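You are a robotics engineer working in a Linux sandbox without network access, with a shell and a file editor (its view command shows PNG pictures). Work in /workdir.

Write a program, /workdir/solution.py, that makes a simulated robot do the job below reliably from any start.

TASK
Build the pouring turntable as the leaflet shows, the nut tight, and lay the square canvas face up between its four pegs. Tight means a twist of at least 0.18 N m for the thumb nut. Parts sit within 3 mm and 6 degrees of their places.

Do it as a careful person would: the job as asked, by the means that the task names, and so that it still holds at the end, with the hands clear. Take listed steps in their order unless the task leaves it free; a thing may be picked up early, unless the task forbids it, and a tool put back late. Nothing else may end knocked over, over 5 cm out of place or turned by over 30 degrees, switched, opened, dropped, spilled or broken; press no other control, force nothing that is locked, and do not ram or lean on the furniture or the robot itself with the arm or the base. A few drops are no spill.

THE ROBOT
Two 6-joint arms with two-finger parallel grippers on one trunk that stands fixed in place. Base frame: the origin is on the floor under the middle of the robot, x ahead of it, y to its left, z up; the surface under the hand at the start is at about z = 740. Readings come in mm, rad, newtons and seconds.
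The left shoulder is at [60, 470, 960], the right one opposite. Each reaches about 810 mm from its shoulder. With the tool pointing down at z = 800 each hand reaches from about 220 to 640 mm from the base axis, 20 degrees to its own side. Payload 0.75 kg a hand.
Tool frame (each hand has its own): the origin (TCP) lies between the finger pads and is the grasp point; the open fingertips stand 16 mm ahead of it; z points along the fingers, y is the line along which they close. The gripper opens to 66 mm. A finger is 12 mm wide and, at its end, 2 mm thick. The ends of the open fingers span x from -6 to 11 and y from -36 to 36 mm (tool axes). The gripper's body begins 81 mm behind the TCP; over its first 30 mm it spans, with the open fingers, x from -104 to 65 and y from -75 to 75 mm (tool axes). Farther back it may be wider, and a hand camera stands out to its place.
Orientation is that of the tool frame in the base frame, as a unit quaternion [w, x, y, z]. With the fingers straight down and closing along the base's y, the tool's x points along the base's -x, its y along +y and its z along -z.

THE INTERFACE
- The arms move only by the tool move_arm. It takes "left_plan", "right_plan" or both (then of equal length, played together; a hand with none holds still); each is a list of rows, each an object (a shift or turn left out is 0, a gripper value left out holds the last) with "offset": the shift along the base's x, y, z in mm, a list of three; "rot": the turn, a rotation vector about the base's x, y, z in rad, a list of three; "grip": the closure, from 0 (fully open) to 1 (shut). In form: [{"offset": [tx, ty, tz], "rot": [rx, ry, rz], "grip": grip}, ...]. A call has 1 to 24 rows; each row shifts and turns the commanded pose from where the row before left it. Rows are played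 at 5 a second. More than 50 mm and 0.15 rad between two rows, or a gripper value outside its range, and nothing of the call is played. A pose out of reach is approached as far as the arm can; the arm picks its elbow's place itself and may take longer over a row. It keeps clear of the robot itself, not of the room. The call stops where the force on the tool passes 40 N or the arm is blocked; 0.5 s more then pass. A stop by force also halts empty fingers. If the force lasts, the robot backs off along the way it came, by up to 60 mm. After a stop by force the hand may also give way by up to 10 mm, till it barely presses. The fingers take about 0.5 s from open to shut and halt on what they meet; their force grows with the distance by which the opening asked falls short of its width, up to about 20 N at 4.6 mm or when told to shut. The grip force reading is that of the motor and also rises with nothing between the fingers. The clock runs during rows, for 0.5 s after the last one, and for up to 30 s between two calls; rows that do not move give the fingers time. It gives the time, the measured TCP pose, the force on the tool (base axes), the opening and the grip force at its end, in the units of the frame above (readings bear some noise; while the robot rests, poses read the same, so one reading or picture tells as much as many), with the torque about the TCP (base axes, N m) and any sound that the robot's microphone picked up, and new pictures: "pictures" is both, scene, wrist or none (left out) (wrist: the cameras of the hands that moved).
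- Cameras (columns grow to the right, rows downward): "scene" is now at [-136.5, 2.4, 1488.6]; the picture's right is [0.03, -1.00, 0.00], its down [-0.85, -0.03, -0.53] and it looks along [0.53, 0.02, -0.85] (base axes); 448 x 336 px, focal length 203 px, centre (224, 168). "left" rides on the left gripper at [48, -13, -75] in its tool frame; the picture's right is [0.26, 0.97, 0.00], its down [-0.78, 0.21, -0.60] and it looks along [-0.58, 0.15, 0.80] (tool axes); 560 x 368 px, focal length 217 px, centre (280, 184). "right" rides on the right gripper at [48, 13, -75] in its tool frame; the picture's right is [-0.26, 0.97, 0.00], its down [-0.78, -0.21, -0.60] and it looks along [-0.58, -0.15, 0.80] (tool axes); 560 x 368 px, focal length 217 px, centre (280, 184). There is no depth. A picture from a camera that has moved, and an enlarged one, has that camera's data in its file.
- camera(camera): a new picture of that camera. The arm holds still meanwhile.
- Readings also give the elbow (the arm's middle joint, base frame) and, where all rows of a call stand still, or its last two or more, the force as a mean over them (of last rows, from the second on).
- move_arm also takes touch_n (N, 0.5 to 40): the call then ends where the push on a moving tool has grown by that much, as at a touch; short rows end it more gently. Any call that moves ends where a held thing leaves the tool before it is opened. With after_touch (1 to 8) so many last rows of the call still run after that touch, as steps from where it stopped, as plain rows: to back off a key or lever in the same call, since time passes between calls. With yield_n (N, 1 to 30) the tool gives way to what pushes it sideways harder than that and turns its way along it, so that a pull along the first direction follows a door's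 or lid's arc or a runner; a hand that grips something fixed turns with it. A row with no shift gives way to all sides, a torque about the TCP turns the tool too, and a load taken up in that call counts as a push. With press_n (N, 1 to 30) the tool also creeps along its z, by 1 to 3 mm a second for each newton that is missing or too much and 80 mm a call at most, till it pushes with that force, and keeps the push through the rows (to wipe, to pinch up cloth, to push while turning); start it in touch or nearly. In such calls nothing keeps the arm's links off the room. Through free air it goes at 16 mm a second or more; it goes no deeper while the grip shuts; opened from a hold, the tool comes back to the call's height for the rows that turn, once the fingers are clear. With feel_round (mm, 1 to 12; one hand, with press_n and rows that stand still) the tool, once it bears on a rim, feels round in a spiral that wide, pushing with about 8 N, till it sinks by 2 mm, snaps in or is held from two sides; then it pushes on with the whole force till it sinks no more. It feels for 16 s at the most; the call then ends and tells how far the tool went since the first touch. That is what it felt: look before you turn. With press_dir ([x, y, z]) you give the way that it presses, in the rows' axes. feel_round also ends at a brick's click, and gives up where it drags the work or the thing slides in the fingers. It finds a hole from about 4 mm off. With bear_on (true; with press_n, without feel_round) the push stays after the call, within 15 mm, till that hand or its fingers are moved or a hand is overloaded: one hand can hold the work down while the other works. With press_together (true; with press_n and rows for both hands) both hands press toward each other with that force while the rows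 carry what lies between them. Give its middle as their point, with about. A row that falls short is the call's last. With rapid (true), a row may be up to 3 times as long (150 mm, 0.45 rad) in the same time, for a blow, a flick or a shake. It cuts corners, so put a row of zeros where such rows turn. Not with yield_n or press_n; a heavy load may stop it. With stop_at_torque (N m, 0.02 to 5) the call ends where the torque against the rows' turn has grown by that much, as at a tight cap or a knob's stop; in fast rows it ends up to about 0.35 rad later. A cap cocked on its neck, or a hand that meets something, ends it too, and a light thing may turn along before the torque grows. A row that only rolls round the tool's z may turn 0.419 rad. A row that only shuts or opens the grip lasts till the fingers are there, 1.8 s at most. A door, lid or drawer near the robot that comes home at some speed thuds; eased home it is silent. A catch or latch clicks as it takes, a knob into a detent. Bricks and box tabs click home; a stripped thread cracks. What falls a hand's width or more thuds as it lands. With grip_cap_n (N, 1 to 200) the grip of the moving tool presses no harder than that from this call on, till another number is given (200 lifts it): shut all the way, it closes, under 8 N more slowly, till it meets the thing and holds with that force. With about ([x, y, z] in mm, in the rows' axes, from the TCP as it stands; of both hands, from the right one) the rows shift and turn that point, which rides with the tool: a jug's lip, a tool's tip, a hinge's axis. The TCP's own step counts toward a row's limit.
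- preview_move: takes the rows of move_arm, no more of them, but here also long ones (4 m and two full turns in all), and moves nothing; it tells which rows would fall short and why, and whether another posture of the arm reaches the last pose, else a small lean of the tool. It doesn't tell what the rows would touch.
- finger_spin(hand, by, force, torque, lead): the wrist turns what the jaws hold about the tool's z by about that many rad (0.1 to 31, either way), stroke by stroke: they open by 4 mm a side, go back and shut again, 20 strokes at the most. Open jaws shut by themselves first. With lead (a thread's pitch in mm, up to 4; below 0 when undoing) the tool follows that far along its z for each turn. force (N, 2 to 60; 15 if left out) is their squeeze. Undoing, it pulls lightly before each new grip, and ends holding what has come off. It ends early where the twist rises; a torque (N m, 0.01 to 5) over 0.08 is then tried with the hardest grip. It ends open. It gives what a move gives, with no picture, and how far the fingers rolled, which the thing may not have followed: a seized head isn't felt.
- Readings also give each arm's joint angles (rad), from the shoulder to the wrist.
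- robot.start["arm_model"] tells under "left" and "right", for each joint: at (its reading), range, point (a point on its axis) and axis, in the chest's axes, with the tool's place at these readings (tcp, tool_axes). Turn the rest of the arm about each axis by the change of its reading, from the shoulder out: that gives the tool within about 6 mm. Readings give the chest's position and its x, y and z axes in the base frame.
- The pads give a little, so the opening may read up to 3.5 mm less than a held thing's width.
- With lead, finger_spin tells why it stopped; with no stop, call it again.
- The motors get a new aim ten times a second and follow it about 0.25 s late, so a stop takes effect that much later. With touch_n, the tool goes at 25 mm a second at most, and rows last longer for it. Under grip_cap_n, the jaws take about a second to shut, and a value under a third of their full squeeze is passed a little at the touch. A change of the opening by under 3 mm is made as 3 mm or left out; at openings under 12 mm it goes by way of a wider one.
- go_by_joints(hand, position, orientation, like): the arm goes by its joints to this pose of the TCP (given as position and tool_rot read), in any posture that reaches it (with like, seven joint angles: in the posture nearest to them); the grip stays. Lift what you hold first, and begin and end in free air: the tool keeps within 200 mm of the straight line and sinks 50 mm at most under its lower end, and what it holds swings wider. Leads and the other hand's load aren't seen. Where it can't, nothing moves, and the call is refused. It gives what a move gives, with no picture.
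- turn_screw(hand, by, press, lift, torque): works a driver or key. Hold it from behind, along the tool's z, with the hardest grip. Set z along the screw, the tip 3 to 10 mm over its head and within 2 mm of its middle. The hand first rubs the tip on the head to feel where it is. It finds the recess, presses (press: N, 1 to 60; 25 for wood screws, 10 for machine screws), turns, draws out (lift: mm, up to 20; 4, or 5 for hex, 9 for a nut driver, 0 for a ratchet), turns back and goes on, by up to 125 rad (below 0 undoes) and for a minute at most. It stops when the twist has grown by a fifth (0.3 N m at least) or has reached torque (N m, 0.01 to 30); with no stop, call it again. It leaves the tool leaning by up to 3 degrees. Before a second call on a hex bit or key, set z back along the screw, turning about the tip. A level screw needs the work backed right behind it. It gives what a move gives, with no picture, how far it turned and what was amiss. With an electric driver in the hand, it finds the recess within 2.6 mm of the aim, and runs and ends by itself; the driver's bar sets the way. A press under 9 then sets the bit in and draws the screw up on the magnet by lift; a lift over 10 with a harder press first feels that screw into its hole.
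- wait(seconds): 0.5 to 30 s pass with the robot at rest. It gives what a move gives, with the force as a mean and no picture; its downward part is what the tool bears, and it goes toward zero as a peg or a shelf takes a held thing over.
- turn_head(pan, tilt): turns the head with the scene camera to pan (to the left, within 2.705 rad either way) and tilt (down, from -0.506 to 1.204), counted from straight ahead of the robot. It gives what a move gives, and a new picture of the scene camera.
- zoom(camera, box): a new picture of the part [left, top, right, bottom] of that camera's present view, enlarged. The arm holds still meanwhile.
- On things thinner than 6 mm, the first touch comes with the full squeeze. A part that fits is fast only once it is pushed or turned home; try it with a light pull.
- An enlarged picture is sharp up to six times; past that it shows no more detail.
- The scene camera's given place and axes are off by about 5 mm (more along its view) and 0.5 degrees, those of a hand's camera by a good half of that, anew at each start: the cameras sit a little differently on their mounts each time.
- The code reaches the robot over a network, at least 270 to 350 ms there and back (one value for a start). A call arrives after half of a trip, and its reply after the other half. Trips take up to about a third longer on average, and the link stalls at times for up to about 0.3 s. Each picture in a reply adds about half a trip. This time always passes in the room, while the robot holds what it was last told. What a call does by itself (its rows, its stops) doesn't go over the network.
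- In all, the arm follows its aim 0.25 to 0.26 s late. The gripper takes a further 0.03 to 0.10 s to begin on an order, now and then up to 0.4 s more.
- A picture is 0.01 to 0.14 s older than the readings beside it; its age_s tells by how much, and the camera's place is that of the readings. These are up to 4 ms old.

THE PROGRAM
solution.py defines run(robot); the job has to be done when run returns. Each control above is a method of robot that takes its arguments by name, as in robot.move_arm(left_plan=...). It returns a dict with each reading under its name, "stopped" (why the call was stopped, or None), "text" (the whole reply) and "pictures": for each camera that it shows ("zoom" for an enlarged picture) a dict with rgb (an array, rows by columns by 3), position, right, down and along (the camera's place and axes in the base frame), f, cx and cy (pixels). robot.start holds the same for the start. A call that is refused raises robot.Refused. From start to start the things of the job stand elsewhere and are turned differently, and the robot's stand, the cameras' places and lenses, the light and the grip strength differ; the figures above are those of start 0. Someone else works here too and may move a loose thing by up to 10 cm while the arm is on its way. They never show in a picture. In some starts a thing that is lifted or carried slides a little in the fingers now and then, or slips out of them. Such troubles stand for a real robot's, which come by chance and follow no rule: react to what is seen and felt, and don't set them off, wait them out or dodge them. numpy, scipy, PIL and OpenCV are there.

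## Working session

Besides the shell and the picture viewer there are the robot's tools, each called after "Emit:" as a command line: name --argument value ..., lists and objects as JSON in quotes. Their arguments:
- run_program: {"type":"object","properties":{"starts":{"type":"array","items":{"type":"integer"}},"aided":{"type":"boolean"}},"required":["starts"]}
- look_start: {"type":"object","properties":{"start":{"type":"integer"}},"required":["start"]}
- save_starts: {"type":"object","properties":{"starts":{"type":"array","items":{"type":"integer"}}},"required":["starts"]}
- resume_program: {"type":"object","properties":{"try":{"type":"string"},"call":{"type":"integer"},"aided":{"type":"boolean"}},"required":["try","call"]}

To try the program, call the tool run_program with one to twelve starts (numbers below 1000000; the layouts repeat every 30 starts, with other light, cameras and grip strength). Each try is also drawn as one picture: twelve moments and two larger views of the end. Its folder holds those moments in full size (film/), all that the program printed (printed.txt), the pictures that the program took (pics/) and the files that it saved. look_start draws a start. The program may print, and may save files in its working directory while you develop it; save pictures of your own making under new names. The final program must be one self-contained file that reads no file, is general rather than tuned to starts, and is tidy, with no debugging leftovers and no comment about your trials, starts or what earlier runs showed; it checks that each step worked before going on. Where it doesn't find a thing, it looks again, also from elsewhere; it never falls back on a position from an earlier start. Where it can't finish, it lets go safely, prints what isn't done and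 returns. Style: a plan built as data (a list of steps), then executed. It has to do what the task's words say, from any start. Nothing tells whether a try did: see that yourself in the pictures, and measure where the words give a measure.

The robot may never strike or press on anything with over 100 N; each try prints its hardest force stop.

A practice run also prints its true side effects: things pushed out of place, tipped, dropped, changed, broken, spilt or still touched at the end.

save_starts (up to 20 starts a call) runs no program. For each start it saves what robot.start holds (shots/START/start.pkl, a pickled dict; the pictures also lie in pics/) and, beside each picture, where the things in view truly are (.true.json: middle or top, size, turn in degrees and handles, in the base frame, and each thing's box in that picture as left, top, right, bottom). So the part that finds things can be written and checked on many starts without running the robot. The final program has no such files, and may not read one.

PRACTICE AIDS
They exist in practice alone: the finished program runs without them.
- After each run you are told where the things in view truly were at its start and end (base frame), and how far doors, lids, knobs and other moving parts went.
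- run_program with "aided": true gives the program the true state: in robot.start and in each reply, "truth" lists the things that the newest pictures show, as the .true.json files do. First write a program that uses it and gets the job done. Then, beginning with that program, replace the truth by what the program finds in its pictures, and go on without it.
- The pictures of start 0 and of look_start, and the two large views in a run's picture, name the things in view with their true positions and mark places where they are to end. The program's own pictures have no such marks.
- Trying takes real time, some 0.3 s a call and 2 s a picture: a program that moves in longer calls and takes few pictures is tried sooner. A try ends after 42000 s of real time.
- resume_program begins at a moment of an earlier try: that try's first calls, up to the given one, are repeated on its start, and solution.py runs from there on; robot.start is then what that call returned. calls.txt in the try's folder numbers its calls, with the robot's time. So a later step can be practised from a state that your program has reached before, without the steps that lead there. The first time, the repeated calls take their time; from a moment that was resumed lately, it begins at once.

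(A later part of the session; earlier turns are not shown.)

```bash
cd /workdir && ls src dev runs | head -120 && wc -l src/*.py && cat src/10_geometry.py src/20_arm.py
```

```text
dev:
ba.pkl
base.py
calls.py
colours.pkl
ds_005_start0.pkl
ds_007_start1.pkl
ds_007_start2.pkl
ds_007_start3.pkl
ds_007_start9.pkl
ex1.py
ex10.py
ex11.py
ex12.py
ex13.py
ex2.py
ex3.py
ex4.py
ex5.py
ex6.py
ex7.py
ex8.py
ex9.py
fake.py
fit0.py
lg.sh
mont.py
rec.py
replay.py
rows.pkl
show7.py
show7b.py
show7c.py
show7d.py
sub.py
t1.pkl
t1.py
t10.py
t11.py
t12.py
t13.py
t14.py
t15.py
t16.py
t17.py
t18.py
t2.py
t3.py
t4.py
t5.py
t6.py
t7.py
t8.py
t9.py
v1.py
v2.py
v3.py

runs:
002_start1
003_start0
004_start0
005_start0
006_start0
007_start1
007_start2
007_start3
007_start9
008_start0
009_start0
010_start0
011_start0
012_start0
012_start1
013_start1
014_start1
015_start0
015_start1
016_start10
016_start13
016_start18
016_start4
016_start5
016_start7
017_start10
017_start18
018_start1
019_start1
020_start1
020_start13
021_start13
022_start1
022_start13
023_start1
023_start13
024_start1
024_start13
025_start1
026_start1
026_start13

src:
10_geometry.py
20_arm.py
30_shapes.py
40_vision.py
50_world.py
60_hand.py
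70_bench.py
80_plans.py
85_skills.py
  121 src/10_geometry.py
  122 src/20_arm.py
  212 src/30_shapes.py
   84 src/40_vision.py
  355 src/50_world.py
  171 src/60_hand.py
  225 src/70_bench.py
  156 src/80_plans.py
  191 src/85_skills.py
 1637 total
"""Builds the pouring turntable and lays the canvas between its pegs.

Lengths are in mm, angles in rad. A pose is a 4x4 matrix; a twist is (shift, turn).
One Kalman filter holds the arms' and cameras' calibration together with the poses of
all things; it is fed by fitting edge models of the things to the pictures.
"""
import itertools
import math
from dataclasses import dataclass, field

import cv2
import numpy as np

TABLE = 740.0
SIDES = ("left", "right")


class Trouble(Exception):
    """A step did not work out."""


# ---------------------------------------------------------------- geometry

def rotation(vector):
    return cv2.Rodrigues(np.asarray(vector, float))[0]


def rotation_vector(R):
    w = np.array([R[2, 1] - R[1, 2], R[0, 2] - R[2, 0], R[1, 0] - R[0, 1]]) / 2
    sine, cosine = np.linalg.norm(w), (np.trace(R) - 1) / 2
    if sine < 1e-6:
        return w if cosine > 0 else cv2.Rodrigues(R.copy())[0].ravel()
    return w / sine * math.atan2(sine, cosine)


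def pose(R=None, t=(0, 0, 0)):
    T = np.eye(4)
    if R is not None:
        T[:3, :3] = R
    T[:3, 3] = t
    return T


def shift(x=0.0, y=0.0, z=0.0):
    return pose(t=(x, y, z))


def turn_x(a):
    c, s = math.cos(a), math.sin(a)
    return np.array([[1, 0, 0, 0], [0, c, -s, 0], [0, s, c, 0], [0, 0, 0, 1]])


def turn_y(a):
    c, s = math.cos(a), math.sin(a)
    return np.array([[c, 0, s, 0], [0, 1, 0, 0], [-s, 0, c, 0], [0, 0, 0, 1]])


def turn_z(a):
    c, s = math.cos(a), math.sin(a)
    return np.array([[c, -s, 0, 0], [s, c, 0, 0], [0, 0, 1, 0], [0, 0, 0, 1]])


def inverse(T):
    return pose(T[:3, :3].T, -T[:3, :3].T @ T[:3, 3])


def from_twist(x):
    return pose(rotation(x[3:]), x[:3])


def to_twist(T):
    return np.r_[T[:3, 3], rotation_vector(T[:3, :3])]


def step_between(A, B):
    """The shift and the turn, in base axes, that take pose A to pose B."""
    return np.r_[B[:3, 3] - A[:3, 3], rotation_vector(B[:3, :3] @ A[:3, :3].T)]


def stepped(T, step):
    return pose(rotation(step[3:]) @ T[:3, :3], T[:3, 3] + step[:3])


def adjoint(T):
    """Maps a twist in the frame T to the same motion in the frame that T is given in."""
    R, (x, y, z) = T[:3, :3], T[:3, 3]
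    A = np.zeros((6, 6))
    A[:3, :3] = A[3:, 3:] = R
    A[:3, 3:] = np.array([[0, -z, y], [z, 0, -x], [-y, x, 0]]) @ R
    return A


def apply(T, points):
    return np.asarray(points, float) @ T[:3, :3].T + T[:3, 3]


def from_quaternion(q):
    w, x, y, z = np.asarray(q, float) / np.linalg.norm(q)
    return np.array([[1 - 2 * (y * y + z * z), 2 * (x * y - w * z), 2 * (x * z + w * y)],
                     [2 * (x * y + w * z), 1 - 2 * (x * x + z * z), 2 * (y * z - w * x)],
                     [2 * (x * z - w * y), 2 * (y * z + w * x), 1 - 2 * (x * x + y * y)]])


def heading(T):
    return math.atan2(T[1, 0], T[0, 0])


def tilt(T):
    return math.acos(max(-1.0, min(1.0, T[2, 2])))


def wrap(angle, period=2 * math.pi):
    return (angle + period / 2) % period - period / 2


def apart(a, b):
    """Distance between two points or poses, seen from above."""
    a, b = (p[:2, 3] if np.ndim(p) == 2 else np.asarray(p[:2]) for p in (a, b))
    return float(np.linalg.norm(a - b))


# ---------------------------------------------------------------- arms

class Kinematics:
    """One arm as the robot's own model has it."""

    JOINTS = [0, 1, 3, 4, 5, 6]
    AXES = [2, 1, 1, 2, 1, 2]
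    CRANK, UPPER, FOREARM, HAND = 59.55, 300.0, 299.9, 199.8

    def __init__(self, start, side):
        model = start["arm_model"][side]
        self.shoulder = np.array(model["point"][1]) + start["chest position"]
        self.signs = np.array([-1, 1, 1, -1, 1, -1]) if side == "left" else np.ones(6)
        self.low, self.high = np.array(model["range"])[self.JOINTS].T

    def frames(self, q):
        """The frame of each joint, and last that of the tool."""
        turret = pose(t=self.shoulder) @ turn_z(q[0])
        upper = turret @ turn_y(q[1])
        elbow = upper @ shift(self.CRANK, 0, self.UPPER) @ turn_y(q[2])
        forearm = elbow @ shift(z=self.FOREARM) @ turn_z(q[3])
        wrist = forearm @ turn_y(q[4])
        flange = wrist @ turn_z(q[5])
        return [turret, upper, elbow, forearm, wrist, flange, flange @ shift(z=self.HAND)]

    def tool(self, q):
        return self.frames(q)[-1]

    def jacobian(self, q, origin=(0, 0, 0)):
        frames = np.array(self.frames(q)[:6])
        axes = frames[np.arange(6), :3, self.AXES]
        return np.vstack([np.cross(frames[:, :3, 3] - origin, axes).T, axes.T])

    def solve(self, T, near=None):
        """Joint angles for a tool pose, in the posture nearest to near; None if too far."""
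        x, y, z = T[:3, 3] - self.HAND * T[:3, 2] - self.shoulder
        upper, crank = math.hypot(self.CRANK, self.UPPER), math.atan2(self.CRANK, self.UPPER)
        cosine = (x * x + y * y + z * z - upper ** 2 - self.FOREARM ** 2) / (2 * upper * self.FOREARM)
        if abs(cosine) > 1:
            return None
        bend = math.acos(cosine)
        q0, q2 = math.atan2(y, x), bend + crank
        q1 = (math.atan2(math.hypot(x, y), z) - crank
              - math.atan2(self.FOREARM * math.sin(bend), upper + self.FOREARM * cosine))
        M = (turn_z(q0) @ turn_y(q1 + q2)).T @ T
        q3, q4, q5 = math.atan2(M[1, 2], M[0, 2]), tilt(M), math.atan2(M[2, 1], -M[2, 0])
        postures = [np.array([q0, q1, q2, q3, q4, q5]),
                    np.array([q0, q1, q2, wrap(q3 + math.pi), -q4, wrap(q5 + math.pi)])]
        return min(postures, key=lambda q: abs(q[3] - (0 if near is None else near[3])))

    def margin(self, q):
        """How far the joints stay from their ends, and the elbow from being straight."""
        return min((q - self.low).min(), (self.high - q).min(), q[2] - 0.4)

    def refine(self, q, T):
        """The coarse joint readings, sharpened by the tool's pose."""
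        weights = np.array([20, 20, 20, 1500, 1500, 1500.0])
        here = self.tool(q)
        J = self.jacobian(q, here[:3, 3]) * weights[:, None]
        return q + np.linalg.solve(J.T @ J + 1000.0 ** 2 * np.eye(6), J.T @ (step_between(here, T) * weights))


class Arm:
    """Drives one arm in its joints, allowing for how far each soft joint trails its command."""

    GIVE = np.array([6.3, 6.3, 6.3, 15, 15, 15]) * 1e-3                             # rad per N m
    BAND = np.array([[-3, -16, -7, 0, 0, 0], [3, 7, 4.5, 0, 0, 0]]) * 1e-3          # the lead that overcomes friction

    def __init__(self, robot, side):
        self.robot, self.side = robot, side
        self.kinematics = Kinematics(robot.start, side)
        self.read(robot.start)

    def read(self, reply):
        get = lambda name: reply[f"{self.side}_{name}"]
        joints = np.array(get("joint angles"))[Kinematics.JOINTS] * self.kinematics.signs
        self.q = self.kinematics.refine(joints, pose(from_quaternion(get("tool_rot")), get("position")))
        self.gap = get("finger_gap")
        self.force, self.torque = np.array(get("force")), np.array(get("torque"))
        wrist = self.kinematics.frames(self.q)[4][:3, 3]
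        self.lead = -self.GIVE * (self.kinematics.jacobian(self.q, wrist).T @ np.r_[self.force / 1000, self.torque])

    def rows(self, path, speed):
        """Rows through the joint angles in path, each of speed mm at most."""
        poses = [self.kinematics.tool(q) for q in path]
        rows = []
        for (qa, qb), (A, B) in zip(itertools.pairwise(path), itertools.pairwise(poses)):
            step = step_between(A, B)
            count = math.ceil(max(np.linalg.norm(step[:3]) / speed, np.abs(qb - qa).max() / 0.1,
                                  np.linalg.norm(step[3:]) / 0.12, 1e-6))
            between = [self.kinematics.tool(q) for q in np.linspace(qa, qb, count + 1)]
            for A, B in itertools.pairwise(between):
                step = step_between(A, B)
                rows.append({"offset": step[:3].tolist(), "rot": step[3:].tolist()})
        return rows

    def play(self, rows, **options):
        """Plays rows; gives the reason if they were stopped."""
        for first in range(0, len(rows), 24):
            reply = self.robot.move_arm(**{f"{self.side}_plan": rows[first:first + 24]}, **options)
            self.read(reply)
            if reply["stopped"]:
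                return reply["stopped"]
        return None

    def drive(self, path, speed=35.0, **options):
        """Goes through the joint angles in path."""
        before, lead = self.q, np.clip(self.lead, *self.BAND)
        aims = [before + self.lead]
        for q in path:
            lead = np.where(np.abs(q - before) > 0.0015, np.where(q < before, *self.BAND), lead)
            aims.append(q + lead)
            before = q
        return self.play(self.rows(aims, speed), **options)

    def relax(self):
        """Takes the commanded pose back till the arm pushes on nothing."""
        for _ in range(3):
            self.play(self.rows([self.q + self.lead, self.q], 15.0))
            if np.abs(self.lead[:3]).max() < 0.006:
                break
```

```bash
cd /workdir && cat src/30_shapes.py src/40_vision.py
```

```text
# ---------------------------------------------------------------- shapes

@dataclass
class Circle:
    radius: float
    z: float
    x: float = 0.0

    @property
    def length(self):
        return 2 * math.pi * self.radius

    def sample(self, s, eye):
        c, n = np.cos(2 * np.pi * s), np.sin(2 * np.pi * s)
        return np.c_[self.x + self.radius * c, self.radius * n, 0 * s + self.z], np.c_[-n, c, 0 * s]


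@dataclass
class Line:
    a: tuple
    b: tuple

    @property
    def length(self):
        return math.dist(self.a, self.b)

    def sample(self, s, eye):
        along = np.subtract(self.b, self.a)
        return self.a + np.outer(s, along), np.tile(along / self.length, (len(s), 1))


@dataclass
class Cylinder:
    """An upright cylinder; as an edge, its two flanks."""
    radius: float
    low: float
    high: float

    @property
    def length(self):
        return 2 * (self.high - self.low)

    def sample(self, s, eye):
        half = math.acos(min(1.0, self.radius / max(math.hypot(eye[0], eye[1]), 1e-6)))
        angle = math.atan2(eye[1], eye[0]) + half * (-1.0) ** np.arange(len(s))
        points = np.c_[self.radius * np.cos(angle), self.radius * np.sin(angle),
                       self.low + s * (self.high - self.low)]
        return points, np.tile([0, 0, 1.0], (len(s), 1))

    def hides(self, points, rays, grow):
        with np.errstate(all="ignore"):
            a, b = ((z - points[:, 2]) / rays[:, 2] for z in (self.low - grow, self.high + grow))
            rr, rp = (rays[:, :2] ** 2).sum(1), (rays[:, :2] * points[:, :2]).sum(1)
            root = np.sqrt(rp ** 2 - rr * ((points[:, :2] ** 2).sum(1) - (self.radius + grow) ** 2))
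            enter = np.maximum(np.minimum(a, b), (-rp - root) / rr)
            leave = np.minimum(np.maximum(a, b), (-rp + root) / rr)
            return np.maximum(enter, 0) < np.minimum(leave, 1)

    def distance(self, points):
        out = np.c_[np.hypot(points[:, 0], points[:, 1]) - self.radius,
                    np.maximum(self.low - points[:, 2], points[:, 2] - self.high)]
        return np.linalg.norm(np.maximum(out, 0), axis=1) + np.minimum(out.max(1), 0)


class Convex:
    """The points p with normal . p <= offset for each of its faces."""

    def __init__(self, faces):
        faces = np.array(faces, float)
        faces /= np.linalg.norm(faces[:, :3], axis=1)[:, None]
        self.normals, self.offsets = faces[:, :3], faces[:, 3]

    def hides(self, points, rays, grow):
        rate = rays @ self.normals.T
        rate[np.abs(rate) < 1e-9] = 1e-9
        cross = (self.offsets + grow - points @ self.normals.T) / rate
        return np.where(rate < 0, cross, 0).max(1).clip(0) < np.where(rate > 0, cross, 1).min(1).clip(None, 1)

    def distance(self, points):
        return (points @ self.normals.T - self.offsets).max(1)


def box(x0, x1, y0, y1, z0, z1):
    return Convex([(-1, 0, 0, -x0), (1, 0, 0, x1), (0, -1, 0, -y0), (0, 1, 0, y1),
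                   (0, 0, -1, -z0), (0, 0, 1, z1)])


def rectangle(x0, x1, y0, y1, z):
    corners = [(x0, y0, z), (x1, y0, z), (x1, y1, z), (x0, y1, z), (x0, y0, z)]
    return [Line(a, b) for a, b in itertools.pairwise(corners)]


@dataclass
class Shape:
    """A thing in its own frame, whose origin lies in the middle of its underside."""
    edges: list
    solids: list
    colour: str = ""
    face: tuple = ()        # the face that shows the colour: half length, half width, height
    inner: float = 0.0      # within this radius that face shows something else
    period: float = 0.0     # the turn after which it looks the same; 0 for a round thing
    height: float = 0.0

    @property
    def radius(self):
        return math.hypot(*self.face[:2]) if self.period else self.face[0]

    def covers(self, x, y, grow=0.0):
        """Which places lie on the face, widened by grow."""
        if self.period:
            return (np.abs(x) <= self.face[0] + grow) & (np.abs(y) <= self.face[1] + grow)
        return np.hypot(x, y) <= self.face[0] + grow


def slab(half_length, half_width, height, colour, period=math.pi):
    extent = (-half_length, half_length, -half_width, half_width)
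    return Shape(rectangle(*extent, height), [box(*extent, 0, height)], colour,
                 (half_length, half_width, height), period=period, height=height)


def ring(radius, height, bore, colour, flanks=True):
    body = Cylinder(radius, 0, height)
    edges = [Circle(radius, height), Circle(bore, height)] + ([Circle(radius, 0), body] if flanks else [])
    return Shape(edges, [body], colour, (radius, radius, height), bore, height=height)


HOLE_REACH = 82.0       # from the middle of a cross arm to its end holes
END_HOLES = [Circle(4.3, 14, x) for x in (-HOLE_REACH, HOLE_REACH)]

SHAPES = {
    "foot": Shape([Circle(70, 10), Circle(70, 0), Circle(12, 24), Circle(12, 30), Cylinder(12, 24, 30),
                   Cylinder(5, 30, 60.5), Circle(5, 60.5), Circle(3.5, 62)],
                  [Cylinder(70, 0, 10), Cylinder(50, 10, 14.5), Cylinder(30, 14.5, 19.5), Cylinder(12, 19.5, 30),
                   Cylinder(5, 30, 60.5), Cylinder(3.5, 60.5, 62)], "dark", (70, 70, 20), 14, height=62),
    "bearing": ring(17.5, 11, 5.3, "grey", flanks=False),
    "hub": Shape([Circle(24, 28), Circle(24, 0), Cylinder(24, 0, 28), Cylinder(4, 28, 50), Circle(3, 51)],
                 [Cylinder(24, 0, 28), Cylinder(4, 28, 50)], "dark", (24, 24, 28), 6, height=51),
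    "blue arm": Shape(rectangle(-100, -15.6, -15, 15, 14) + rectangle(15.6, 100, -15, 15, 14) + END_HOLES
                      + [Circle(4.5, 6.7)] + [Line((-100, y, 0), (100, y, 0)) for y in (-15, 15)]
                      + [Line((-15.6, y, 6.7), (15.6, y, 6.7)) for y in (-15, 15)],
                      [box(-100, -15.6, -15, 15, 0, 14), box(15.6, 100, -15, 15, 0, 14),
                       box(-16, 16, -15, 15, 0, 6.7)], "blue", (100, 15, 14), 6, math.pi, 14),
    "pink arm": Shape(rectangle(-100, 100, -15, 15, 14) + END_HOLES + [Circle(4.5, 14)],
                      [box(-100, 100, -15, 15, 0, 14)], "pink", (100, 15, 14), 6, math.pi, 14),
    "washer": ring(12, 2, 4.3, "grey", flanks=False),
    "nut": ring(13.5, 11, 4.25, "brass"),
    "peg": Shape([Circle(14, 24), Circle(14, 12), Cylinder(14, 12, 24), Cylinder(6, 24, 34), Circle(6, 34),
                  Circle(6, 24), Circle(2, 38), Cylinder(4, 1, 12)],
                 [Cylinder(14, 12, 24), Cylinder(6, 24, 34), Cylinder(4, 0, 12), Cylinder(2, 34, 38)],
                 "yellow", (14, 14, 24), height=38),
    "canvas": slab(75, 75, 17, "white", math.pi / 2),
    "stand": slab(30, 65, 40, "wood"),
    "peg block": slab(105, 20, 16, "wood"),
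    "washer board": slab(55, 28, 8, "wood"),
    "rib": slab(4, 21, 8, "wood"),
    "leaflet": Shape([Line((0, -210, 4), (0, 210, 4))] + [Line((0, y, 4), (143, y, 264)) for y in (-210, 210)],
                     [Convex([(-260, 0, 143, 143 * 4), (1, 0, 0, 195), (0, -1, 0, 210), (0, 1, 0, 210),
                              (0, 0, 1, 266)])], "grey", (30, 210, 4), period=2 * math.pi, height=266),
    "deck": Shape([], [box(-400, 178, -700, 700, 0, 96)], face=(2000, 2000, 0)),
}


def finger_shape(gap):
    """Both fingers in the tool's frame."""
    edges, solids = [], []
    for s in (-1, 1):
        y = gap / 2
        inner, outer = np.array([-2.5, s * y, 16]), np.array([7.2, s * (y + 1.5), 16])
        edges += [Line(inner, (7.2, s * y, 16)),
                  Line(inner, inner + 25 * np.array([-0.34, s * 0.095, -1])),
                  Line(outer, outer + 25 * np.array([0.2, s * 0.435, -1]))]
        solids.append(Convex([(0, 0, 1, 16), (0, 0, -1, 80), (0, -s, 0, -y),
                              (0, s, 0.435, y + 1.5 + 0.435 * 16),
                              (-1, 0, 0.34, 2.5 + 0.34 * 16), (1, 0, 0.2, 7.2 + 0.2 * 16)]))
        solids.append(box(0, 30, *sorted((s * (y + 10), s * (y + 45))), -81, -49))
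    return Shape(edges, solids, face=(90, 90, 0))


def lattice(*ranges):
    """Points on the surface of a box that is given as (from, to, count) for each axis."""
    points = np.stack(np.meshgrid(*(np.linspace(*r) for r in ranges)), -1).reshape(-1, 3)
    return points[((points == points.min(0)) | (points == points.max(0))).any(1)]


def finger_points(gap):
    sections = []
    for back, s in itertools.product((0, 4, 9, 15, 22, 30, 39, 49, 60, 72, 85), (-1, 1)):
        wide = min(back, 64)
        sections.append(lattice((-2.7 - 0.34 * wide, 7.4 + 0.2 * wide + 8 * (back > 60), 4),
                                (s * gap / 2, s * (gap / 2 + 2 + 0.435 * wide), 2 if back < 20 else 3),
                                (16 - back, 16 - back, 1)))
    return np.vstack(sections)


def body_points(side):
    """The gripper's rail, its two cameras and the wrist, in the tool's frame."""
    y = -13 if side == "left" else 13
    return np.vstack([lattice((-33, 33, 5), (-75, 75, 11), (-115, -81, 3)),
                      lattice((38, 63, 3), (y - 12, y + 12, 3), (-92, -66, 3)),
                      lattice((-104, -45, 5), (-26, 26, 4), (-165, -98, 4)),
                      lattice((-40, 40, 4), (-40, 40, 4), (-235, -115, 6))])


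def shape_points(shape):
    """Points all over a thing's edges."""
    counts = [max(4, int(edge.length / 9)) for edge in shape.edges]
    points = np.vstack([edge.sample((np.arange(n) + 0.5) / n, (1e3, 0, 0))[0]
                        for edge, n in zip(shape.edges, counts)])
    top = points[points[:, 2] == shape.face[2]]
    return np.vstack([points, top * [1, 1, 0]]) if len(shape.solids) == 1 else points


# ---------------------------------------------------------------- pictures

def camera_pose(picture):
    u, _, v = np.linalg.svd(np.array([picture["right"], picture["down"], picture["along"]], float).T)
    return pose(u @ v, picture["position"])


METALS = ("grey", "brass")     # they mirror, so their colour may fail


def shows_colour(rgb, colour, strict):
    """Which of these colours, scaled so that the table is (140, 95, 65), belong to a class."""
    r, g, b = np.moveaxis(np.log(np.maximum(rgb, 2)), -1, 0)
    red, warm, light = r - g, g - b, np.log(np.maximum(rgb.mean(-1), 2) / 100)
    wide = 0.17 if strict else 0.23
    neutral, golden = (np.abs(red - 0.05) < wide) & (np.abs(warm) < wide), warm - red > 0.45
    bright = light - 2.5 * (red - 0.35)
    return {"dark": lambda: (neutral | (light < -1)) & (light < (-0.25 if strict else 0.5)),
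            "grey": lambda: neutral & (light > (-0.3 if strict else -1.0)),
            "white": lambda: neutral & (light > (0.3 if strict else 0.0)),
            "blue": lambda: red + warm < -0.4,
            "pink": lambda: red - warm > 0.5,
            "yellow": lambda: golden & (warm > 0.95) & (bright > 0) if strict else golden,
            "brass": lambda: golden & (bright < 0.1) if strict else warm - red > 0.2,
            "wood": lambda: (warm - red > (0.12 if strict else 0.06)) & (red > 0.1)}[colour]()


class View:
    """A picture together with the frame of the camera that took it."""

    def __init__(self, picture, camera):
        self.camera, self.rgb = camera, np.asarray(picture["rgb"], np.float32)
        self.focal, self.centre = picture["f"], np.array([picture["cx"], picture["cy"]]) - 0.5
        self.size = np.array(self.rgb.shape[1::-1])
        self.smooth = cv2.GaussianBlur(self.rgb, (0, 0), 0.8)
        self.cache, self.gains = {}, np.ones(3)

    def project(self, points):
        """Pixels of points that are given in the camera's frame."""
        return self.centre + self.focal * points[:, :2] / np.maximum(points[:, 2:], 1.0)

    def shows(self, points, border=4):
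        pixels = self.project(points)
        return (points[:, 2] > 20) & (pixels > border).all(1) & (pixels < self.size - 1 - border).all(1)

    def colours(self, points):
        """The colours at points of the base frame, which must be in the picture."""
        x, y = np.rint(self.project(apply(inverse(self.camera.pose), points))).astype(int).T
        return self.smooth[y, x] * self.gains

    def slopes(self, blur):
        if blur not in self.cache:
            image = cv2.GaussianBlur(self.rgb, (0, 0), blur) * blur / 8
            gx, gy = cv2.Sobel(image, -1, 1, 0), cv2.Sobel(image, -1, 0, 1)
            self.cache[blur] = np.dstack([(gx * gx).sum(2), (gx * gy).sum(2), (gy * gy).sum(2)])
        return self.cache[blur]

    def edge_support(self, pixels, normals, blur):
        """How well each set of pixels lies on edges that run across the normals."""
        x, y = np.moveaxis(np.clip(np.rint(pixels), 0, self.size - 1).astype(int), -1, 0)
        g = self.slopes(blur)[y, x]
        across = (g * np.c_[normals[:, 0] ** 2, 2 * normals.prod(1), normals[:, 1] ** 2]).sum(-1)
        along = g[..., 0] + g[..., 2] - across
        strength = np.maximum(np.sqrt(np.abs(across)) - np.sqrt(np.abs(along)), 0)
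        return (strength / (strength + 6)).mean(-1)

    def nearest_edges(self, pixels, normals, spread):
        """The distance along each normal to the likeliest edge, and its weight."""
        steps = np.arange(-int(3 * spread + 3), int(3 * spread + 3) + 0.1, 0.5)
        tangents = np.c_[normals[:, 1], -normals[:, 0]]
        profile = 0
        for aside in (-1.5, 0, 1.5):
            at = ((pixels + aside * tangents)[:, None] + steps[:, None] * normals[:, None]).astype(np.float32)
            profile = profile + cv2.remap(self.smooth, at[..., 0], at[..., 1], cv2.INTER_LINEAR,
                                          borderMode=cv2.BORDER_REPLICATE) / 3
        slope = np.linalg.norm(profile[:, 2:] - profile[:, :-2], axis=2)
        a, b, c = slope[:, :-2], slope[:, 1:-1], slope[:, 2:]
        peak = (b >= a) & (b > c) & (b > 2)
        distance = steps[2:-2] + 0.25 * (a - c) / np.minimum(a - 2 * b + c, -1e-6) * peak
        weight = peak * b / (b + 6) * np.exp(-0.5 * (distance / spread) ** 2)
        best = np.arange(len(pixels)), weight.argmax(1)
        return distance[best], weight[best]
```

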